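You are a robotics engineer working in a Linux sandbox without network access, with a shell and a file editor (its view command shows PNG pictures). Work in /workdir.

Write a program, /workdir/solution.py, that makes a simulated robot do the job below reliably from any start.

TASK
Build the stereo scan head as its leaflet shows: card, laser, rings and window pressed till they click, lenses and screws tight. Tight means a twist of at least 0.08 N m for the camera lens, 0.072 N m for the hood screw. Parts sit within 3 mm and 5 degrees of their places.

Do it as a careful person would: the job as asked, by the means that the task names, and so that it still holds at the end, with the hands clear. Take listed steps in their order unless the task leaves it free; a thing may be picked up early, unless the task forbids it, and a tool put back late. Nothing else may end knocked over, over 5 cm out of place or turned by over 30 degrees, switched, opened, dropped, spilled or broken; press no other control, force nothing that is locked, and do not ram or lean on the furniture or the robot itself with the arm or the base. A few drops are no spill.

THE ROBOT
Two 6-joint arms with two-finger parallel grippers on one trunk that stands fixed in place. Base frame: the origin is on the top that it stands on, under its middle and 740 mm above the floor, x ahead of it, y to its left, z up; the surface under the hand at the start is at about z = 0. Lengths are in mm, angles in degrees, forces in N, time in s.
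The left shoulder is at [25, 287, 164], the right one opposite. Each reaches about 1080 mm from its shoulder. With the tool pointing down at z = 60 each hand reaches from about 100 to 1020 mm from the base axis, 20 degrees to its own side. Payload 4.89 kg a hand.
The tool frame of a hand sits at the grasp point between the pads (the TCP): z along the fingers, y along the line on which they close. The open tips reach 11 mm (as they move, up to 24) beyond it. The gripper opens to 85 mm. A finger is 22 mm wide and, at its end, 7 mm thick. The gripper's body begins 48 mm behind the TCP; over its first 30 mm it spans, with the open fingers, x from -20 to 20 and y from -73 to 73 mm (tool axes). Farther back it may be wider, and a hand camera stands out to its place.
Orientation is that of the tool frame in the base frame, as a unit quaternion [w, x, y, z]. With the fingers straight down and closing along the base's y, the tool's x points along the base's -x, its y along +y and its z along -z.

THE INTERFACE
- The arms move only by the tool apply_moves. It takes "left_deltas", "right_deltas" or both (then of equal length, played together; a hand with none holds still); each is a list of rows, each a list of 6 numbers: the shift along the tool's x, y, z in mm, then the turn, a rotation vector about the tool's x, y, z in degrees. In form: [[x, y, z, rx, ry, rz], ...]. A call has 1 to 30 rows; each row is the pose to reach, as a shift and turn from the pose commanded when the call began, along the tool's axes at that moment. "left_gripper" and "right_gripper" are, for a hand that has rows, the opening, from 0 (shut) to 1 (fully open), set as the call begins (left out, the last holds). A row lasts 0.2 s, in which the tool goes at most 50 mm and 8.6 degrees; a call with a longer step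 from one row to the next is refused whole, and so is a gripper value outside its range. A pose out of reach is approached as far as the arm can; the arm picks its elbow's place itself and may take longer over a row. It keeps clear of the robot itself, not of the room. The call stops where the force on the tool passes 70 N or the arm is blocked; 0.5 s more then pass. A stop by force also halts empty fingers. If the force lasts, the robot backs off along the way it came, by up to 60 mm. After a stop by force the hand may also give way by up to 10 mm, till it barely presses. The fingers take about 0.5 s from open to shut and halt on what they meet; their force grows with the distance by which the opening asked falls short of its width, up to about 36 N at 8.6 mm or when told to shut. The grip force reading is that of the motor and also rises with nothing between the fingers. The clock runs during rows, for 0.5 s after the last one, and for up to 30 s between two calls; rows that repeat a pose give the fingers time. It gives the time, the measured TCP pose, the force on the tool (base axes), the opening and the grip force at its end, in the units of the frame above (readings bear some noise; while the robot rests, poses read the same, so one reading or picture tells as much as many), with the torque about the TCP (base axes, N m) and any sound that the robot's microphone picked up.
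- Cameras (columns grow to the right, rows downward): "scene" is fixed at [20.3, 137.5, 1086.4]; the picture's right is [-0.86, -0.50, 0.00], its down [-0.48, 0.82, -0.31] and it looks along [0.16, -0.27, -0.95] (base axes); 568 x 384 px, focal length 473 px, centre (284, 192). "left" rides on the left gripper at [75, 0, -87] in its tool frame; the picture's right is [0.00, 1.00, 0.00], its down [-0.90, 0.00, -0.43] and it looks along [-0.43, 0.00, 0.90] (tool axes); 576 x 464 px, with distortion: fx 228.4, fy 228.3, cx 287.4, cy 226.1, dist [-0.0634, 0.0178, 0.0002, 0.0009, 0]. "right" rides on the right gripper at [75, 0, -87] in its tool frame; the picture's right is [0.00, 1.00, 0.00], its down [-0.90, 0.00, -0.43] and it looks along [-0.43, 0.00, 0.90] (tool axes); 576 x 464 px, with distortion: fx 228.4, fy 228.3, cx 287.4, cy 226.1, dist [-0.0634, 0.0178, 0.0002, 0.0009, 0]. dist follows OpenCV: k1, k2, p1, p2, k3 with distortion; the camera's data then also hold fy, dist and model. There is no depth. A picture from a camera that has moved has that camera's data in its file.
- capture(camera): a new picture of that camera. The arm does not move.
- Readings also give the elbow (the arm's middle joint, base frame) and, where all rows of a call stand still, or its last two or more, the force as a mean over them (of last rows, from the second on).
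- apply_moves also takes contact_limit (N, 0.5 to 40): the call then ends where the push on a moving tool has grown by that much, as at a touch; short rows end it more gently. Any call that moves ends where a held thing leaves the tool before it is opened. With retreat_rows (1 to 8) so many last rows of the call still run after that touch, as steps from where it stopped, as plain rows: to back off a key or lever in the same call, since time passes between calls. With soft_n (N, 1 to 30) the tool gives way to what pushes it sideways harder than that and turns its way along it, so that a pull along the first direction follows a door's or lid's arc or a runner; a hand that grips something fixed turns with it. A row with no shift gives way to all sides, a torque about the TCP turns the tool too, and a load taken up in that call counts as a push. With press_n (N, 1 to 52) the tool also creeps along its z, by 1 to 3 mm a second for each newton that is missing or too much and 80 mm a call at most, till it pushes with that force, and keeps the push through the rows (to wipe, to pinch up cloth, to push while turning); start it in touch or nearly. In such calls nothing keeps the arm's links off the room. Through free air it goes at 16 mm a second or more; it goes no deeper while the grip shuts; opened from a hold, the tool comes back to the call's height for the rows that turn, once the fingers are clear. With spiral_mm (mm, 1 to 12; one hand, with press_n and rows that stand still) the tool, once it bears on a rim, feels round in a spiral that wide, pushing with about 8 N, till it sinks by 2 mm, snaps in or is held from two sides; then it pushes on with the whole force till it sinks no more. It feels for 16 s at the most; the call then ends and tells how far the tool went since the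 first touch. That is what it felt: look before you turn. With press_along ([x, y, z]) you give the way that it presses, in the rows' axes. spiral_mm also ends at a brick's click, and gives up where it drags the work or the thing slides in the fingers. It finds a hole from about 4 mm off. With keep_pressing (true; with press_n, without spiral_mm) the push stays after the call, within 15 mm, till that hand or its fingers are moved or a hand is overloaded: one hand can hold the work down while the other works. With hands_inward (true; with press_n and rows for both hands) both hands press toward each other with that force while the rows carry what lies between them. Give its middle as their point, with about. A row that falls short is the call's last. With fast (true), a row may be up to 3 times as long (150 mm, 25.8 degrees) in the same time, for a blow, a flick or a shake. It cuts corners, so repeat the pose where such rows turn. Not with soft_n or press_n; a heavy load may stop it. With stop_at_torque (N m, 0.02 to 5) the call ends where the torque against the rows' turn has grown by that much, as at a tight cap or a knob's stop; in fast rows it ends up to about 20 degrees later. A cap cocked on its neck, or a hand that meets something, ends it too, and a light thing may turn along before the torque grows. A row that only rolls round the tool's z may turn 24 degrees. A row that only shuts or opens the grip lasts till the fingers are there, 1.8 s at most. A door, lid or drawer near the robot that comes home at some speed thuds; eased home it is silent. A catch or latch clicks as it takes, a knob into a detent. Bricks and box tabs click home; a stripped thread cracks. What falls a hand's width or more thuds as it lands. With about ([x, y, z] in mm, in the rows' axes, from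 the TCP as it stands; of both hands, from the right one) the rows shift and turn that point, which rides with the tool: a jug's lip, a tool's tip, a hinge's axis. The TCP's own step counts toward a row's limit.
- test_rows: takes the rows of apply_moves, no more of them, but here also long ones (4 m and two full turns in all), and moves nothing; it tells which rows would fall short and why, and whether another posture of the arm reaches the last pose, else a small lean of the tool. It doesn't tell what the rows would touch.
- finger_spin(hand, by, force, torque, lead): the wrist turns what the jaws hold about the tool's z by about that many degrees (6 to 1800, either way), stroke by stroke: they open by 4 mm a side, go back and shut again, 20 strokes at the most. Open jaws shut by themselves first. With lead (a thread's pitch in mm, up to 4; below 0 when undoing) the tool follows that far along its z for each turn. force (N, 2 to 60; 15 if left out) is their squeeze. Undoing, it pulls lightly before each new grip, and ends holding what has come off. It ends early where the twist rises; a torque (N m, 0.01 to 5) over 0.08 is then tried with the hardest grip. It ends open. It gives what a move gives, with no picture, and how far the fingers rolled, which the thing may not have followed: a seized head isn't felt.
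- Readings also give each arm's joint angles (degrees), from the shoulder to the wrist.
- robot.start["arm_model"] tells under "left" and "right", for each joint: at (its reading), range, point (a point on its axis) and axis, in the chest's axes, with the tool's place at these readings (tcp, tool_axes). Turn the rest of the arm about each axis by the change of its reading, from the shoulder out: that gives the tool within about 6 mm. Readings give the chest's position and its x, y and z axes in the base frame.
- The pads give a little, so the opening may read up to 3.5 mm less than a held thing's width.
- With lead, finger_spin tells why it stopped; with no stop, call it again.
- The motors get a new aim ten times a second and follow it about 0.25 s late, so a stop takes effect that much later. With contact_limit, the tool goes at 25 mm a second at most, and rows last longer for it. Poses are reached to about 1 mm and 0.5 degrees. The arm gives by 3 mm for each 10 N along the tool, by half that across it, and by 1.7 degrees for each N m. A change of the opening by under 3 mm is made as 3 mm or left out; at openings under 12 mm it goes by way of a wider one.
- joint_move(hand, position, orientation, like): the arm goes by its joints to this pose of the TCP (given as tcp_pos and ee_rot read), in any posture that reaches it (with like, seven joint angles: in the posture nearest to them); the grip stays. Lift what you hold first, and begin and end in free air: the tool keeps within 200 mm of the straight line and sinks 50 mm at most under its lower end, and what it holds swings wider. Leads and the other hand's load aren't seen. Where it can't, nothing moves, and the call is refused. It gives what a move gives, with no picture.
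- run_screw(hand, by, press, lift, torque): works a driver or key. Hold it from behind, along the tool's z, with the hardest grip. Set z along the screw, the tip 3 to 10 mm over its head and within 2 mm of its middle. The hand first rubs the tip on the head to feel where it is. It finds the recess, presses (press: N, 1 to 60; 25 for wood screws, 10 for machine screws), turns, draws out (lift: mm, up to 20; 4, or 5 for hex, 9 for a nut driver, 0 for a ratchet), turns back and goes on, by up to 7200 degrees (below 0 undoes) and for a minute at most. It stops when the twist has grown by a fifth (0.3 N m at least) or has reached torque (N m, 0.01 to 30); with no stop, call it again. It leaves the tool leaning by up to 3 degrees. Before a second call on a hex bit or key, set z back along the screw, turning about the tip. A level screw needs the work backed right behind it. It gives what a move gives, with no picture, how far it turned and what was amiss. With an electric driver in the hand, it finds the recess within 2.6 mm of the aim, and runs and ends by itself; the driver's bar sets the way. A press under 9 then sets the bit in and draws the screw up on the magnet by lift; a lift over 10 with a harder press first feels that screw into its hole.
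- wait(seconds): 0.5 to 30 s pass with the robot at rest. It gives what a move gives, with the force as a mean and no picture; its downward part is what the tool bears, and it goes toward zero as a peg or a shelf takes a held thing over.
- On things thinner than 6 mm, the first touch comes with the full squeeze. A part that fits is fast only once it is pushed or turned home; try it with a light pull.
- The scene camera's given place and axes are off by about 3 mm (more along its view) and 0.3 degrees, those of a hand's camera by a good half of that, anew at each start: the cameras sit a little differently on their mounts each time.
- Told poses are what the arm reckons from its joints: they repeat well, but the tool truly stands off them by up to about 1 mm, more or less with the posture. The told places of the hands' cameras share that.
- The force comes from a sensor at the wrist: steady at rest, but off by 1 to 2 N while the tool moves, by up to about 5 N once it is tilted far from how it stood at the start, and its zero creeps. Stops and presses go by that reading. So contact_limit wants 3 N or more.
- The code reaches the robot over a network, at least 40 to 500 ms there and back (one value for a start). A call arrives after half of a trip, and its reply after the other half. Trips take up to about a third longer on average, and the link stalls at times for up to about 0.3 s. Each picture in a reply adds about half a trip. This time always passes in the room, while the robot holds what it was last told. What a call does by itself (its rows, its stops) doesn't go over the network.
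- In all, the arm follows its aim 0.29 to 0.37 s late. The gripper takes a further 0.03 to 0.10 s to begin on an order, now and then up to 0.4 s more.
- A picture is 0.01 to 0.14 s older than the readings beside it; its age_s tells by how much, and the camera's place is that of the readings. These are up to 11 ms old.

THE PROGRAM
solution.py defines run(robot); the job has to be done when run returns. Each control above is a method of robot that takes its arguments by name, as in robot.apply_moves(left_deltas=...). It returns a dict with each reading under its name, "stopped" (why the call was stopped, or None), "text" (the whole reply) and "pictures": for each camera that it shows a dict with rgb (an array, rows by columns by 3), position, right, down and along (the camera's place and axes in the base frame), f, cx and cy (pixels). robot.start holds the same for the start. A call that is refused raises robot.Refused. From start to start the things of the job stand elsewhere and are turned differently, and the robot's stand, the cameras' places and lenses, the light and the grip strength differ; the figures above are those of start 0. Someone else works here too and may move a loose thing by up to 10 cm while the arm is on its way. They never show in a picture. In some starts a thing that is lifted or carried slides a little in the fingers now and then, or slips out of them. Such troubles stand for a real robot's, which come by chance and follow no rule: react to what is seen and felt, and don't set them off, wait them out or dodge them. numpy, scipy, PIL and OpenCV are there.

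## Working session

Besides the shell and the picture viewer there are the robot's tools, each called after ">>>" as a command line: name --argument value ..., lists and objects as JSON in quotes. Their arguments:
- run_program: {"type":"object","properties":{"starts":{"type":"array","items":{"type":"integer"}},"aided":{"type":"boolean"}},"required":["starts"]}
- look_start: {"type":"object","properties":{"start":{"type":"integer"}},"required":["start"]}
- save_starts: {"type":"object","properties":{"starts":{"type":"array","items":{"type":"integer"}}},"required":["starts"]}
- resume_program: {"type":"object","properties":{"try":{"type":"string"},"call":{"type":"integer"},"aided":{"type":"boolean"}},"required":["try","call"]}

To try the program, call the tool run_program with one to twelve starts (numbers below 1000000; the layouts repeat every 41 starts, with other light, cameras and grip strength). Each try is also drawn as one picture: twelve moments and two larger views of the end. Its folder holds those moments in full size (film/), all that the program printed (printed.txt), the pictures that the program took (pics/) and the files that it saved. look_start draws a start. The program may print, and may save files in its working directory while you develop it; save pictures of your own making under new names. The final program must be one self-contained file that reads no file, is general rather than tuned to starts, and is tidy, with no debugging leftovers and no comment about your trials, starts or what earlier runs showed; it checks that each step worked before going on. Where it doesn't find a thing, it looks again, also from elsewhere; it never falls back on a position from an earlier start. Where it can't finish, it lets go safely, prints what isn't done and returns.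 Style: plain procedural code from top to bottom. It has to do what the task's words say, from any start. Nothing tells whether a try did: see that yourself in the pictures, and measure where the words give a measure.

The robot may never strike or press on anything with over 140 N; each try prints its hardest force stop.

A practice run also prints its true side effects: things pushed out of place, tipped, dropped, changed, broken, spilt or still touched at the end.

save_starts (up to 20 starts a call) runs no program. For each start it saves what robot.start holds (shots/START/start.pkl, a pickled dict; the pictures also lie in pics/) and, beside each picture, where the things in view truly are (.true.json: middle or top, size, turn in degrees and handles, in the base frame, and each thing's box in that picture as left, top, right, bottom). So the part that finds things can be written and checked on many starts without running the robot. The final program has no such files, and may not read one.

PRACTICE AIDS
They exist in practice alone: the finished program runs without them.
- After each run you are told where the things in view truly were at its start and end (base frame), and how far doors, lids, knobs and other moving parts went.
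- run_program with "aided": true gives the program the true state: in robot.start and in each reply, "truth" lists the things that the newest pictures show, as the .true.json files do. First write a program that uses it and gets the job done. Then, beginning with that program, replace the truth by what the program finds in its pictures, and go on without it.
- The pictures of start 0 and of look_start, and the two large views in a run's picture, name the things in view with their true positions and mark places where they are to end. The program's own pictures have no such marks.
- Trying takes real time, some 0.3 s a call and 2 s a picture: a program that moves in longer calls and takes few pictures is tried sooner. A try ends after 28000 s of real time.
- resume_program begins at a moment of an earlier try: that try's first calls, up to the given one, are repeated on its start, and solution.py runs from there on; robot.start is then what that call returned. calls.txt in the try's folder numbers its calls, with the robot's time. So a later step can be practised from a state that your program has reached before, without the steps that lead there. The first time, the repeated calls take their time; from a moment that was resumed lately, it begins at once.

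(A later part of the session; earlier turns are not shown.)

```bash
cd /workdir && dev/sm 025 "TRUE|grasp|way|short|ribs" | cut -c1-110 | paste -sd'|' | sed 's/|=====/\n=====/g; s/| > /|/g'
```

```text
 > calibrated left chassis 0.95 [-0.87 2.65 0.28 -0.14 0.11 -0.16]|calibrated right chassis 0.97 [ 0.32 1.21 -2.4 0.1 -0.2 0.21]|cpu 32.8
===== 0 card 76|close holder [0.94 0.87 0.94 0.88 0.93 0.86] 0.92 [ 1.05 -0.4 0. 0. 0. -0.02]|close card [0.25 0.77 0. 0.12] 0.94 [-1.04 0.4 0. 0. 0. -0.02]|SLID|head 0.97 1 356 [-0.12 0.1 0. 0. 0. -0.06]|probe [0. 0.] [-0.58 -0.34 7.4 ]|probe [-0.7 0. ] [-0.46 0.46 7.9 ]|probe [0.7 0. ] [ 0.52 -0.46 5. ]|probe [ 0. -0.65] [ 0.42 -0.16 5. ]|probe [0. 0.65] [-0.86 0.67 8.1 ]|probe [-0.7 -0.65] [-0.68 -0.13 7.8 ]|probe [-0.7 0.65] [-0.68 -0.13 7.6 ]|probe [ 0.7 -0.65] [ 1.41 -0.58 8.2 ]|probe [0.7 0.65] [0.54 0.54 8.3 ]|probe [-1.4 0. ] [-1.47 0.18 7.4 ]|probe [1.4 0. ] [1.34 0.62 7.9 ]|probe [-1.4 -0.65] [-1.4 -1.02 8. ]|probe [-1.4 0.65] [-1.37 -0.02 4.9 ]|probe [ 1.4 -0.65] [1.44 0.32 7.5 ]|probe [1.4 0.65] [0.64 0.44 8. ]|probe [ 0. -1.3] [ 1.09 -1.58 8.2 ]|probe [0. 1.3] [-0.25 0.76 8. ]|probe [-0.7 -1.3] [-1.18 -0.32 7.5 ]|probe [-0.7 1.3] [-0.15 0.85 8. ]|probe [ 0.7 -1.3] [-0.21 -1.55 8.1 ]|probe [0.7 1.3] [1.56 1.41 8. ]|probe [-2.1 0. ] [-2.36 0.61 7.5 ]|probe [2.1 0. ] [ 1.72 -0.49 8.2 ]|probe [-2.1 -0.65] [-1.68 -0.41 7.7 ]|probe [-2.1 0.65] [-1.67 0.19 4.5 ]|probe [ 2.1 -0.65] [ 1.31 -0.58 7.3 ]|probe [2.1 0.65] [2.24 0.7 8. ]|TROUBLE the card does not go in|head 0.98 1 360 [ 2.53 -0.41 0. 0. 0. -0.09]|probe [0. 0.] [ 0.26 -0.83 7.4 ]|probe [-0.7 0. ] [-1.1 0.6 7.9]|probe [0.7 0. ] [ 0.26 -0.73 6.9 ]|probe [ 0. -0.65] [ 0.17 -0.43 6. ]|probe [0. 0.65] [-0.21 0.38 7.8 ]|probe [-0.7 -0.65] [-0.93 -0.3 7.5 ]|probe [-0.7 0.65] [-1.3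 0.81 8.2 ]|probe [ 0.7 -0.65] [ 1.27 -0.56 7.7 ]|probe [0.7 0.65] [1.09 0.35 7.9 ]|probe [-1.4 0. ] [-1.73 -0.28 7.1 ]|probe [1.4 0. ] [1.99 0.33 7.8 ]|probe [-1.4 -0.65] [-2.13 -0.57 4.8 ]|probe [-1.4 0.65] [-1.41 0.31 7.5 ]|probe [ 1.4 -0.65] [ 2.06 -1.08 7.8 ]|probe [1.4 0.65] [1.44 2.14 7.7 ]|probe [ 0. -1.3] [-0.78 -2.5 7.8 ]|probe [0. 1.3] [0.81 1.16 7.7 ]|probe [-0.7 -1.3] [-1.34 -0.69 7.4 ]|probe [-0.7 1.3] [-0.69 0.99 6.9 ]|probe [ 0.7 -1.3] [ 1.05 -1.15 7.9 ]|probe [0.7 1.3] [0.41 1.17 6.9 ]|probe [-2.1 0. ] [-1.7 0.62 8. ]|probe [2.1 0. ] [ 1.46 -0.76 7.8 ]|probe [-2.1 -0.65] [-1.92 -0.18 7.7 ]|probe [-2.1 0.65] [-1.81 0.52 7.7 ]|probe [ 2.1 -0.65] [ 1.87 -0.57 7.9 ]|probe [2.1 0.65] [2.69 0.41 7.7 ]|TROUBLE the card does not go in|SLID|head 1.01 1 365 [ 1.33 -1.38 0. 0. 0. -0.37]|probe [0. 0.] [-0.15 -0.64 4.9 ]|probe [-0.7 0. ] [-0.12 0.16 7.7 ]|probe [0.7 0. ] [0.88 0.23 7.7 ]|probe [ 0. -0.65] [-0.26 -0.94 4.6 ]|probe [0. 0.65] [0.48 0.14 7.3 ]|probe [-0.7 -0.65] [-0.82 0.08 7.4 ]|probe [-0.7 0.65] [-0.63 -0.13 5.1 ]|probe [ 0.7 -0.65] [0.48 0.24 5.2 ]|probe [0.7 0.65] [0.98 0.12 5.2 ]|probe [-1.4 0. ] [-1.42 0.3 6.9 ]|probe [1.4 0. ] [ 1.27 -0.29 7.7 ]|probe [-1.4 -0.65] [-1.24 -0.31 7.5 ]|probe [-1.4 0.65] [-1.62 0.31 4.5 ]|probe [ 1.4 -0.65] [ 1.35 -0.79 6.9 ]|probe [1.4 0.65] [1.71 1.2 7.9 ]|probe [ 0. -1.3] [-0.28 -1.64 7.7 ]|probe [0. 1.3] [0.11 1.15 7.7 ]|probe [-0.7 -1.3] [-0.76 -1.02 7.5 ]|probe [-0.7 1.3] [-1.09 1.29 8. ]|probe [ 0.7 -1.3] [ 1.13 -1.28 7.5 ]|probe [0.7 1.3] [0.52 1.44 7.8 ]|probe [-2.1 0. ] [-2.03 -0.18 7.6 ]|probe [2.1 0. ] [ 2.56 -0.63 4.7 ]|probe [-2.1 -0.65] [-2.63 0.04 7.2 ]|probe [-2.1 0.65] [-1.71 0.61 4.3 ]|probe [ 2.1 -0.65] [ 1.74 -1.1 7.5 ]|probe [2.1 0.65] [2.41 1.18 7.6 ]|TROUBLE the card does not go in|head 0.99 1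 363 [ 0.77 -0.92 0. 0. 0. -0.08]|probe [0. 0.] [-0.4 -0.18 7.4 ]|probe [-0.7 0. ] [-0.5 -0.18 7.4 ]|probe [0.7 0. ] [ 0.51 -0.01 7.4 ]|probe [ 0. -0.65] [0.41 0.09 7.7 ]|probe [0. 0.65] [-0.6 -0.07 7.5 ]|probe [-0.7 -0.65] [-0.62 -0.97 4.7 ]|probe [-0.7 0.65] [-0.57 0.63 7.7 ]|probe [ 0.7 -0.65] [ 0.7 -0.32 4.7 ]|probe [0.7 0.65] [0.52 0.29 7.4 ]|probe [-1.4 0. ] [-1.26 0.95 7.5 ]|probe [1.4 0. ] [ 1.08 -0.73 6.8 ]|probe [-1.4 -0.65] [-0.49 0.22 7.1 ]|probe [-1.4 0.65] [-1.5 -0.14 7.7 ]|probe [ 1.4 -0.65] [ 0.69 -0.42 7.4 ]|probe [1.4 0.65] [1.21 0.17 6.7 ]|probe [ 0. -1.3] [ 0.66 -1.32 8. ]|probe [0. 1.3] [0.17 1.8 7.6 ]|probe [-0.7 -1.3] [-1.44 -1.45 7.6 ]|probe [-0.7 1.3] [-0.35 1.22 8. ]|probe [ 0.7 -1.3] [ 0.77 -1.22 7.3 ]|probe [0.7 1.3] [0.14 1.1 7.4 ]|probe [-2.1 0. ] [-1.18 0.45 7.5 ]|probe [2.1 0. ] [ 1.7 -0.25 4.1 ]|pressed 25 True [ 0.59 -1.61 -0.6 ]|top -1.02|fitted card True -1.02|head 0.99 1 398 [ 2.52 -0.31 0. 0. 0. -0.02]
===== 1 sink 217|close sink [0.92 0.94 0.91] 0.89 [ 0.75 -0.83 0. 0. 0. 90.41]|close sink [0.81 0.83 0.81 0.81] 0.83 [ 0.37 0.22 0. 0. 0. -0.47]|head 1.05 1 419 [0.25 0.36 0. 0. 0. 0.22]|probe [0. 0.] [-0.03 0. 6.7 ]|probe [-0.7 0. ] [-0.83 -0.18 7.2 ]|probe [0.7 0. ] [0.28 0.39 0.1 ]|top -0.72|fitted sink True -0.72|head 1.0 1 431 [-0.04 -0.31 0. 0. 0. 0.11]
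===== 2 laser 245|close laser [0.83 0.33 0.83 0.83 0.13 0.12] 0.93 [ 0. -0.21 -1.33 0.15 -0. -0. ]|SLID|SLID|handover [ 0.25 -0.52 -0.15 -0.14 -0.04 0.21]|passed 0.72 [-1.02 0. 0. -0. 0. -0. ]|head 0.72 7 441 [-0.63 -0.39 0. 0. 0. -0.23]|probe [0. 0.] [ 0.18 -0.53 5.96]|probe [-0.7 0. ] [-0.61 -0.31 6.36]|probe [0.7 0. ] [-0.5 0.09 6.76]|probe [ 0. -0.65] [ 0.38 -0.64 6.86]|probe [0. 0.65] [ 0.2 -0.13 7.16]|probe [-0.7 -0.65] [0.04 1.27 7.16]|probe [-0.7 0.65] [-1.4 0.12 7.16]|probe [ 0.7 -0.65] [ 1.07 -1.16 6.26]|probe [0.7 0.65] [0.72 0.45 5.06]|probe [-1.4 0. ] [-1.97 0.84 5.46]|probe [1.4 0. ] [ 1.58 -0.78 7.16]|probe [-1.4 -0.65] [-1.34 -1.28 7.06]|probe [-1.4 0.65] [-1.37 1.02 5.96]|probe [ 1.4 -0.65] [1.01 0.24 6.96]|probe [1.4 0.65] [2.21 0.3 7.26]|probe [ 0. -1.3] [-0.04 -1.43 7.16]|probe [0. 1.3] [-0.56 1.09 6.06]|probe [-0.7 -1.3] [-0.13 -0.92 7.26]|probe [-0.7 1.3] [-1.07 0.91 5.86]|probe [ 0.7 -1.3] [ 0.36 -1.24 7.06]|probe [0.7 1.3] [1.44 1.13 7.26]|probe [-2.1 0. ] [-2.58 0.76 7.36]|probe [2.1 0. ] [ 2.08 -0.59 7.26]|probe [-2.1 -0.65] [-1.9 0.03 7.26]|probe [-2.1 0.65] [-1.5 0.12 6.76]|probe [ 2.1 -0.65] [ 1.08 -0.76 6.96]|probe [2.1 0.65] [2.13 0.91 7.06]|TROUBLE the laser does not go in|head 0.97 1 410 [ 0.09 0.34 0. 0. 0. -0.07]|probe [0. 0.] [-0.91 0.49 6.96]|probe [-0.7 0. ] [ 0.36 -0.46 6.76]|probe [0.7 0. ] [ 0.16 -0.35 6.76]|probe [ 0. -0.65] [-0.13 -0.24 6.66]|probe [0. 0.65] [-0.63 -0.22 6.86]|probe [-0.7 -0.65] [0.58 0.24 6.66]|probe [-0.7 0.65] [-1.32 0.2 6.76]|probe [ 0.7 -0.65] [ 0.56 -0.36 6.76]|probe [0.7 0.65] [0.68 0.33 6.96]|probe [-1.4 0. ] [-1.23 -0. 6.56]|probe [1.4 0. ] [1.9 0.69 6.66]|probe [-1.4 -0.65] [-2.35 -0.77 6.46]|probe [-1.4 0.65] [-1.15 -0.61 6.46]|probe [ 1.4 -0.65] [ 1.77 -0. 6.66]|probe [1.4 0.65] [1.71 1.2 6.56]|probe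 [ 0. -1.3] [-0.68 -1.52 7.06]|probe [0. 1.3] [-0.3 0.77 6.46]|probe [-0.7 -1.3] [-0.04 -0.44 6.46]|probe [-0.7 1.3] [-1. 0.89 6.66]|probe [ 0.7 -1.3] [ 0.83 -1.27 6.86]|probe [0.7 1.3] [1.21 1.02 6.36]|probe [-2.1 0. ] [-2.72 0.14 5.96]|probe [2.1 0. ] [2.18 0.28 6.56]|probe [-2.1 -0.65] [-2.37 -1.17 6.56]|probe [-2.1 0.65] [-1.3 0.9 5.96]|probe [ 2.1 -0.65] [ 1.36 -0.49 6.26]|probe [2.1 0.65] [2.19 0.48 6.46]|TROUBLE the laser does not go in|SLID|head 0.73 7 442 [-0.43 -0.06 0. 0. 0. -0.02]|probe [0. 0.] [ 0.84 -0.12 6.16]|probe [-0.7 0. ] [-0.77 -0.26 5.96]|probe [0.7 0. ] [0.45 0.3 6.16]|probe [ 0. -0.65] [ 0.73 -0.21 6.16]|probe [0. 0.65] [-0.65 0.23 6.06]|probe [-0.7 -0.65] [-0.28 -0.48 5.96]|probe [-0.7 0.65] [-0.98 -0.46 5.86]|probe [ 0.7 -0.65] [0.64 0.09 6.06]|probe [0.7 0.65] [0.56 0.59 6.06]|probe [-1.4 0. ] [-1.14 0.55 5.86]|probe [1.4 0. ] [ 0.64 -0.11 6.06]|probe [-1.4 -0.65] [-0.7 -1.17 6.46]|probe [-1.4 0.65] [-1.05 0.45 5.96]|probe [ 1.4 -0.65] [0.54 0.09 5.96]|probe [1.4 0.65] [1.65 0.26 6.16]|probe [ 0. -1.3] [ 0.81 -0.82 6.16]|probe [0. 1.3] [-0.65 0.23 5.96]|probe [-0.7 -1.3] [-0.48 -0.67 5.96]|probe [-0.7 1.3] [-0.43 0.83 5.96]|probe [ 0.7 -1.3] [-0.38 -0.58 5.76]|probe [0.7 1.3] [1.46 0.66 5.86]|probe [-2.1 0. ] [-1.94 0.58 5.66]|probe [2.1 0. ] [1.55 0.36 6.36]|probe [-2.1 -0.65] [-1.29 -0.95 5.96]|probe [-2.1 0.65] [-2.67 -0.3 5.46]|probe [ 2.1 -0.65] [2.05 0.34 6.16]|probe [2.1 0.65] [1.96 0.45 6.16]|TROUBLE the laser does not go in|SLID|head 0.75 7 441 [-0.4 0.37 0. 0. 0. 0.06]|probe [0. 0.] [ 0.33 -0.32 5.86]|probe [-0.7 0. ] [-0.75 0.52 5.86]|probe [0.7 0. ] [ 0.23 -0.31 5.86]|probe [ 0. -0.65] [ 0.52 -0.52 5.96]|probe [0. 0.65] [0.24 0.19 5.76]|probe [-0.7 -0.65] [-1.17 -0.37 5.66]|probe [-0.7 0.65] [-1.35 0.44 5.56]|probe [ 0.7 -0.65] [ 1.42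 -0.55 6.06]|probe [0.7 0.65] [0.86 0.57 5.96]|probe [-1.4 0. ] [-1.86 0.05 5.56]|probe [1.4 0. ] [1.74 0.04 6.06]|probe [-1.4 -0.65] [-1.07 -0.37 5.66]|probe [-1.4 0.65] [-2.45 0.37 5.46]|probe [ 1.4 -0.65] [ 1.92 -0.47 6.06]|probe [1.4 0.65] [1.85 0.43 6.06]|probe [ 0. -1.3] [-0.29 -0.8 6.06]|probe [0. 1.3] [-0.33 1.1 5.96]|probe [-0.7 -1.3] [-0.3 -1.1 6.26]|probe [-0.7 1.3] [-0.34 0.7 5.76]|probe [ 0.7 -1.3] [-0.29 -0.8 5.96]|probe [0.7 1.3] [1.25 0.45 5.96]|probe [-2.1 0. ] [-1.37 -0.16 5.66]|probe [2.1 0. ] [0.88 1.17 5.96]|probe [-2.1 -0.65] [-1.39 -0.76 5.66]|probe [-2.1 0.65] [-2.78 -0.42 5.46]|probe [ 2.1 -0.65] [2.36 0.52 6.16]|probe [2.1 0.65] [2.24 0.12 6.16]|TROUBLE the laser does not go in|SLID|head 0.77 7 446 [-0.12 -0.32 0. 0. 0. -0.02]|probe [0. 0.] [-0.04 -0.08 5.66]|probe [-0.7 0. ] [-0.14 0.03 5.66]|probe [0.7 0. ] [0.36 0.11 5.66]|probe [ 0. -0.65] [ 0.54 -0.59 5.66]|probe [0. 0.65] [-0.03 0.32 5.66]|probe [-0.7 -0.65] [-0.84 -0.05 5.66]|probe [-0.7 0.65] [-0.84 -0.05 5.66]|probe [ 0.7 -0.65] [ 0.65 -0.3 5.76]|probe [0.7 0.65] [0.58 0.6 5.76]|probe [-1.4 0. ] [-1.43 0.27 5.26]|probe [1.4 0. ] [ 1.43 -0.92 5.96]|probe [-1.4 -0.65] [-0.75 -0.25 5.36]|probe [-1.4 0.65] [-1.82 0.58 5.36]|probe [ 1.4 -0.65] [ 0.95 -0.21 5.56]|probe [1.4 0.65] [1.89 0.96 5.96]|probe [ 0. -1.3] [ 0.01 -1.48 6.66]|probe [0. 1.3] [-0.13 0.43 5.66]|probe [-0.7 -1.3] [-0.76 -0.45 5.56]|probe [-0.7 1.3] [-0.43 0.44 5.36]|probe [ 0.7 -1.3] [0.56 0. 5.66]|probe [0.7 1.3] [0.48 0.61 5.56]|probe [-2.1 0. ] [-2.14 -0.01 5.46]|probe [2.1 0. ] [ 1.85 -0.34 5.66]|probe [-2.1 -0.65] [-0.66 -0.46 5.46]|probe [-2.1 0.65] [-3.32 0.63 6.16]|probe [ 2.1 -0.65] [ 1.85 -0.34 5.76]|probe [2.1 0.65] [2.5 1.24 5.76]|TROUBLE the laser does not go in|SLID|head 0.98 1 408 [0.27 1.2 0. 0. 0. 0.12]|probe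 [0. 0.] [-0.65 0.65 5.56]|probe [-0.7 0. ] [ 0.5 -1.18 5.66]|probe [0.7 0. ] [ 0.33 -0.28 5.86]|probe [ 0. -0.65] [ 0.23 -0.17 5.76]|probe [0. 0.65] [-0.95 0.46 5.66]|probe [-0.7 -0.65] [ 0.23 -0.27 5.56]|probe [-0.7 0.65] [-1.05 0.47 5.36]|probe [ 0.7 -0.65] [ 1.1 -1. 5.56]|probe [0.7 0.65] [0.96 0.81 5.66]|probe [-1.4 0. ] [-2.06 0.2 5.06]|probe [1.4 0. ] [ 1.43 -0.31 5.66]|probe [-1.4 -0.65] [-1.49 -0.82 5.16]|probe [-1.4 0.65] [-0.64 0.75 5.16]|probe [ 1.4 -0.65] [0.74 0.11 5.36]|probe [1.4 0.65] [1.64 0.28 5.76]|probe [ 0. -1.3] [ 0.29 -1.57 5.76]|probe [0. 1.3] [-0.64 0.75 5.16]|probe [-0.7 -1.3] [-0.58 -0.35 5.26]|probe [-0.7 1.3] [-0.75 0.66 5.26]|probe [ 0.7 -1.3] [ 1.2 -1. 5.56]|probe [0.7 1.3] [0.76 0.91 5.56]|probe [-2.1 0. ] [-2.55 0.41 4.76]|probe [2.1 0. ] [2.34 0.26 5.76]|probe [-2.1 -0.65] [-2.09 -0.7 4.96]|probe [-2.1 0.65] [-2.37 0.01 4.66]|probe [ 2.1 -0.65] [ 2.03 -0.03 5.76]|probe [2.1 0.65] [2.04 0.07 5.76]|TROUBLE the laser does not go in|SLID|head 0.69 7 447 [ 0.04 -0.2 0. 0. 0. -0.05]|probe [0. 0.] [0.45 0.16 4.86]|probe [-0.7 0. ] [-0.27 -0.62 4.96]|probe [0.7 0. ] [0.15 0.27 4.96]|probe [ 0. -0.65] [ 0.23 -0.43 4.66]|probe [0. 0.65] [0.06 0.27 4.86]|probe [-0.7 -0.65] [-0.36 -0.21 4.76]|probe [-0.7 0.65] [-0.83 0.8 4.86]|probe [ 0.7 -0.65] [ 0.62 -0.84 4.86]|probe [0.7 0.65] [ 0.24 -0.23 4.86]|probe [-1.4 0. ] [-0.74 0.4 4.76]|probe [1.4 0. ] [0.98 0.95 5.06]|probe [-1.4 -0.65] [-0.8 -1.5 5.16]|probe [-1.4 0.65] [-1.04 0.51 4.76]|probe [ 1.4 -0.65] [ 0.04 -0.23 4.86]|probe [1.4 0.65] [2.05 0.21 5.16]|probe [ 0. -1.3] [ 0.72 -0.85 4.76]|probe [0. 1.3] [-0.73 0.7 4.56]|probe [-0.7 -1.3] [-1.26 -0.09 4.66]|probe [-0.7 1.3] [-0.46 -0.11 4.56]|probe [ 0.7 -1.3] [ 0.63 -0.44 4.96]|probe [0.7 1.3] [1.08 1.04 4.86]|probe [-2.1 0. ] [-1.94 0.54 4.36]|probe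 [2.1 0. ] [ 1.94 -0.28 5.06]|probe [-2.1 -0.65] [-1.98 -0.76 4.76]|probe [-2.1 0.65] [-2.25 0.05 3.86]|pressed 25 False [-2.85 -0.08 -5.04]|pressed 34 False [ -2.45 0.02 -12.24]|top -6.92|fitted laser False -6.92|head 0.33 7 439 [-0.38 2.41 0. 0. 0. -1.33]|head 0.82 9 1544 [-0.57 12.09 0. 0. 0. 3.99]
===== 3 module 510|close module [0.79 0.79 0.4 ] 0.78 [ 0.6 0.12 0. 0. 0. -0.57]|head 0.96 1 185 [-0.35 0.56 0. 0. 0. -0.04]|probe [0. 0.] [ 0.62 -0.01 6.6 ]|probe [-0.7 0. ] [-2.18 0.08 8. ]|probe [0.7 0. ] [1.12 0.11 6.7 ]|probe [ 0. -0.65] [ 1.15 -0.59 7.4 ]|probe [0. 0.65] [-0.57 -0.06 8. ]|probe [-0.7 -0.65] [-0.57 -0.06 8. ]|probe [-0.7 0.65] [-1.11 0.82 7.9 ]|probe [ 0.7 -0.65] [ 0.54 -0.42 7.7 ]|probe [0.7 0.65] [ 1.12 0.01 -0.1 ]|top 0.18|fitted module True 0.18|head 0.91 1 195 [-0.06 -0.26 0. 0. 0. 0.09]
===== 4 module 539|close module [0.77 0.77] 0.76 [0.29 1.12 0. 0. 0. 1.37]|SLID|head 0.94 1 182 [ 0.72 -1.02 0. 0. 0. -0.19]|probe [0. 0.] [-0.89 0.37 7.4 ]|probe [-0.7 0. ] [-0.06 -0.6 8. ]|probe [0.7 0. ] [ 0.54 -0.48 8.1 ]|probe [ 0. -0.65] [-0.29 0.39 7.8 ]|probe [0. 0.65] [-0.48 0.09 7.7 ]|probe [-0.7 -0.65] [ 0.06 -0.99 8. ]|probe [-0.7 0.65] [-0.32 1.19 7.8 ]|probe [ 0.7 -0.65] [ 0.05 -0.89 7.8 ]|probe [0.7 0.65] [0.51 0.32 8. ]|probe [-1.4 0. ] [-1.3 0.66 6.5 ]|probe [1.4 0. ] [ 1.23 -0.35 7.9 ]|probe [-1.4 -0.65] [-0.79 0.18 7.4 ]|probe [-1.4 0.65] [-1.57 -0.25 7.9 ]|probe [ 1.4 -0.65] [ 0.94 -0.66 8. ]|probe [1.4 0.65] [1.6 0.66 7.8 ]|probe [ 0. -1.3] [ 0.04 -0.59 7.9 ]|probe [0. 1.3] [-0.59 0.28 7.7 ]|probe [-0.7 -1.3] [-0.45 -0.81 7.9 ]|probe [-0.7 1.3] [-0.62 1.08 7.4 ]|probe [ 0.7 -1.3] [ 1.65 -0.84 7.8 ]|probe [0.7 1.3] [0.08 1.11 7.8 ]|probe [-2.1 0. ] [-1.76 -0.46 8. ]|probe [2.1 0. ] [1.5 0.46 7.9 ]|probe [-2.1 -0.65] [-2.16 -0.57 7.9 ]|probe [-2.1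 0.65] [-1.53 1.25 6.7 ]|probe [ 2.1 -0.65] [ 1.67 -1.34 7.8 ]|probe [2.1 0.65] [2.11 0.38 8.1 ]|TROUBLE the module does not go in|head 0.98 1 183 [-0.17 0.05 0. 0. 0. 0.06]|probe [0. 0.] [ 0.15 -0.06 7.6 ]|probe [-0.7 0. ] [-0.08 0.93 8. ]|probe [0.7 0. ] [ 0.06 -0.26 7.8 ]|probe [ 0. -0.65] [ 0.2 -1.36 8. ]|probe [0. 0.65] [0.31 1.15 7.8 ]|probe [-0.7 -0.65] [-0.74 -0.39 7.7 ]|probe [-0.7 0.65] [-1.56 0.38 6.6 ]|probe [ 0.7 -0.65] [ 1.79 -0.9 8.1 ]|probe [0.7 0.65] [-0.08 0.93 8. ]|probe [-1.4 0. ] [-1.16 0.29 7.2 ]|probe [1.4 0. ] [ 1.76 -0.1 7.8 ]|probe [-1.4 -0.65] [-1.72 -0.73 7.9 ]|probe [-1.4 0.65] [-0.86 0.31 7. ]|probe [ 1.4 -0.65] [ 1.06 -0.32 8. ]|probe [1.4 0.65] [0.93 0.67 7.9 ]|probe [ 0. -1.3] [ 0.5 -1.44 7.9 ]|probe [0. 1.3] [-0.99 1.2 6.9 ]|probe [-0.7 -1.3] [ 0.8 -1.33 7.8 ]|probe [-0.7 1.3] [-1.01 1.5 7.2 ]|probe [ 0.7 -1.3] [ 0.5 -1.25 7.9 ]|probe [0.7 1.3] [0.52 0.76 8. ]|probe [-2.1 0. ] [-1.79 1.07 -0.2 ]|top 0.18|fitted module True 0.18|head 0.93 1 200 [ 0.17 0.08 0. 0. 0. -0.04]
===== 5 hood 614|close hood [0.94 0.46 0.74 0.49 0.77 0.49] 1.0 [ 0.1 -0.13 0. 0. 0. 0.03]|head 0.72 7 265 [-0.65 0.16 0. 0. 0. 0.04]|probe [0. 0.] [-0.63 0.38 27.5 ]|probe [-0.7 0. ] [ 0.4 -0.48 27.4 ]|probe [0.7 0. ] [ 0.28 0.02 27.8 ]|probe [ 0. -0.65] [ 0.18 -0.09 27.9 ]|probe [0. 0.65] [-0.22 -0. 28.2 ]|probe [-0.7 -0.65] [-0.69 -0.82 25.9 ]|probe [-0.7 0.65] [-0.75 0.78 28.3 ]|probe [ 0.7 -0.65] [ 0.19 -0.29 27.9 ]|probe [0.7 0.65] [ 1.46 0.66 28.1 ]|probe [-1.4 0. ] [-1.6 -0.55 25.9 ]|probe [1.4 0. ] [ 1.07 0.45 27.6 ]|probe [-1.4 -0.65] [-0.91 -0.23 26.9 ]|probe [-1.4 0.65] [-1.33 0.16 27.1 ]|probe [ 1.4 -0.65] [ 0.81 -0.66 25.2 ]|probe [1.4 0.65] [ 1.95 0.88 24.3 ]|probe [ 0. -1.3] [-0.08 -1.1 23.8 ]|probe [0. 1.3] [-0.54 0.49 23.3 ]|probe [-0.7 -1.3] [ 0.11 -0.89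 23.3 ]|probe [-0.7 1.3] [-1.29 1.76 24.3 ]|probe [ 0.7 -1.3] [ 0.94 -1.56 7.8 ]|probe [0.7 1.3] [0.23 1.32 7.9 ]|probe [-2.1 0. ] [-1.4 -0.55 7.8 ]|probe [2.1 0. ] [1.36 0.46 7.9 ]|probe [-2.1 -0.65] [-1.51 -0.35 8.1 ]|probe [-2.1 0.65] [-2.32 -0.08 8.4 ]|probe [ 2.1 -0.65] [ 1.92 -0.92 8.6 ]|probe [2.1 0.65] [2.13 1.29 8.1 ]|TROUBLE the hood does not go in|head 0.75 7 259 [-0.25 2.65 0. 0. 0. 0.82]|probe [0. 0.] [ 0.44 -0.1 24.2 ]|probe [-0.7 0. ] [-1.27 0.01 24.2 ]|probe [0.7 0. ] [ 0.63 0.21 24. ]|probe [ 0. -0.65] [ 0.06 -0.42 24.1 ]|probe [0. 0.65] [ 0.52 0.41 24.1 ]|probe [-0.7 -0.65] [-1.33 -0.59 24.4 ]|probe [-0.7 0.65] [-0.38 0.26 24.1 ]|probe [ 0.7 -0.65] [ 0.57 -0.69 24.3 ]|probe [0.7 0.65] [ 0.9 0.83 24.2 ]|probe [-1.4 0. ] [-1.29 0.41 24.2 ]|probe [1.4 0. ] [ 0.66 -0.39 24.1 ]|probe [-1.4 -0.65] [-1.26 -0.19 24.4 ]|probe [-1.4 0.65] [-0.45 -0.34 24.1 ]|probe [ 1.4 -0.65] [ 0.35 -0.3 23.9 ]|probe [1.4 0.65] [ 1.88 1.08 24.3 ]|probe [ 0. -1.3] [-0.12 -0.93 8.2 ]|probe [0. 1.3] [-0.29 0.57 5.4 ]|probe [-0.7 -1.3] [ 0.2 -1.31 7.8 ]|probe [-0.7 1.3] [-1.44 1.51 7.5 ]|probe [ 0.7 -1.3] [ 0.78 -0.88 7.7 ]|probe [0.7 1.3] [0.87 1.23 6. ]|probe [-2.1 0. ] [-1.35 -0.29 7.2 ]|probe [2.1 0. ] [ 0.95 -0.17 8.1 ]|probe [-2.1 -0.65] [-2.01 -1.03 8. ]|probe [-2.1 0.65] [-1.31 0.91 5.5 ]|probe [ 2.1 -0.65] [ 1.66 -0.34 8.2 ]|probe [2.1 0.65] [1.92 0.28 7.2 ]|TROUBLE the hood does not go in|head 0.67 7 265 [-0.08 0.15 0. 0. 0. -0.11]|probe [0. 0.] [-0.85 0.09 5.7 ]|probe [-0.7 0. ] [-0.22 -0.58 3.3 ]|probe [0.7 0. ] [ 0.26 -0.26 0.2 ]|top -1.72|fitted hood True -1.72|head 0.99 1 390 [-0.03 -0.74 0. 0. 0. -0.29]
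===== 6 screw 704|close screw [0.84 0.68 0.84 0.72 0.47 0.33] 0.92 [ 0.09 -0.79 0.77 -3.19 0. 0.39]|handover [ 0.04 0.67 -0.51 -0.21 0.13 0.17]|passed 0.4 [-0.14 0. 0. -0. -0. 0. ]|head 0.94 1 344 [-0.04 0.32 0. 0. 0. 0.11]|probe [0. 0.] [ 0.36 0.33 19.01]|probe [-0.7 0. ] [-0.41 -0.3 5.71]|top -0.35|spin the twist at the wrist rose to the torque asked for [-0.02 0.4 0.5 0.33 -0.15 -2.45]|top -0.45|spin the twist at the wrist rose to the torque asked for [ -0.01 0.3 0.4 0.25 -0.08 -29.45]|strokes 32|top -0.62|fitted screw True -0.62|head 0.99 1 350 [ 0.37 0.15 0. 0. 0. -0.33]
===== 7 screw 826|close screw [0.85 0.38 0.79 0.53 0.3 0.23] 0.95 [ 0.06 0.1 0.47 -0.04 0. 0. ]|close screw [0.78 0.71 0.79 0.69 0.5 0.36] 0.9 [ 0.21 -0.09 1.72 -0.88 0. 0.11]|SLID|handover [-0.4 -0.09 -0.09 0.03 0.14 0.07]|passed 0.62 [-0.75 -0. 0. -0. 0. 0. ]|head 0.58 7 126 [0.89 0.69 0. 0. 0. 0.09]|head 0.94 1 1700 [-0.57 -0.14 0. 0. 0. -0.11]|probe [0. 0.] [-0.05 0.18 23.11]|probe [-0.7 0. ] [-0.82 -0.45 5.91]|top -0.45|spin the twist at the wrist rose to the torque asked for [ 0.02 -0.6 0.4 -0.24 -0.09 -29.63]|top -0.35|spin the twist at the wrist rose to the torque asked for [ 0.01 -0.2 0.5 0.08 -0.08 -27.78]|strokes 32|top -0.62|fitted screw True -0.62|head 0.68 7 130 [ 0.65 -0.67 0. 0. 0. 0.29]
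===== 8 lens 970|close lens [0.88 0.54 0.55 0.55 0.4 0.35] 0.84 [ 0.06 -0.06 1.16 0.1 0. -0.01]|handover [-0.09 -0.42 -0.29 0.09 0.14 0.17]|passed 0.73 [ 1.55 0. 0. 0. -0. -0. ]|head 0.93 1 377 [-1.01 -0.5 0. 0. 0. -0.02]|probe [0. 0.] [ 0.22 -0.2 3.23]|spin the twist at the wrist rose to the torque asked for [ -0.09 -0.2 -0.6 0.08 0.08 -18.03]|strokes 11|top -0.62|fitted lens True -0.62|head 0.91 1 406 [ 0.26 0.4 0. 0. 0. -0.44]
===== 9 lens 1035|close lens [0.68 0.34 0.67 0.42 0.4 0.37] 0.53 [ 0.03 0.06 0.56 0.23 0. -0.01]|handover [-0.16 -0.33 -0.49 0.04 -0.17 -0.17]|passed 0.78 [ 0.37 0. -0. 0. -0. 0. ]|head 0.75 7 215 [ 0.17 0.24 0. 0. 0. -0.05]|probe [0. 0.] [-0.96 0.3 2.13]|spin the twist at the wrist rose to the torque asked for [ -0.4 0.09 -0.3 -0.17 0.16 -16.64]|strokes 11|top -0.62|fitted lens True -0.62|head 0.77 7 229 [ 0.4 0.41 0. 0. 0. -0.31]
===== 10 ring 1101|close ring [0.71 0.44] 0.75 [ 0.08 -0.29 0. 0. 0. 0. ]|head 0.96 1 347 [0.1 0.07 0. 0. 0. 0.11]|probe [0. 0.] [0.3 0.42 0.8 ]|pressed 25 True [ 0.11 -0.09 -0.4 ]|fitted ring True 0.0|head 0.87 7 466 [ 0.15 -0.08 0. 0. 0. 0.1 ]
===== 11 ring 1121|close ring [0.78 0.78] 0.86 [0.2 0.22 0. 0. 0. 0. ]|head 0.96 1 371 [-0.02 0.48 0. 0. 0. -0.1 ]|probe [0. 0.] [-0.13 -0.31 3.4 ]|pressed 25 True [ 0.01 -0.26 -1.2 ]|fitted ring True 0.0|head 0.91 1 509 [ 0. 0.15 0. 0. 0. -0.03]
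===== 12 window 1142|close window [0.89 0.89] 0.83 [ 0.6 -0.58 0. 0. 0. 0. ]|head 0.94 1 435 [ 0.19 -0.2 0. 0. 0. -0.01]|probe [0. 0.] [0.21 0.18 3.7 ]|pressed 25 True [ 0.02 -0.15 -2.6 ]|top -0.82|fitted window True -0.82|head 0.96 1 478 [ 0.17 0.06 0. 0. 0. -0. ]|cpu 75.19
```

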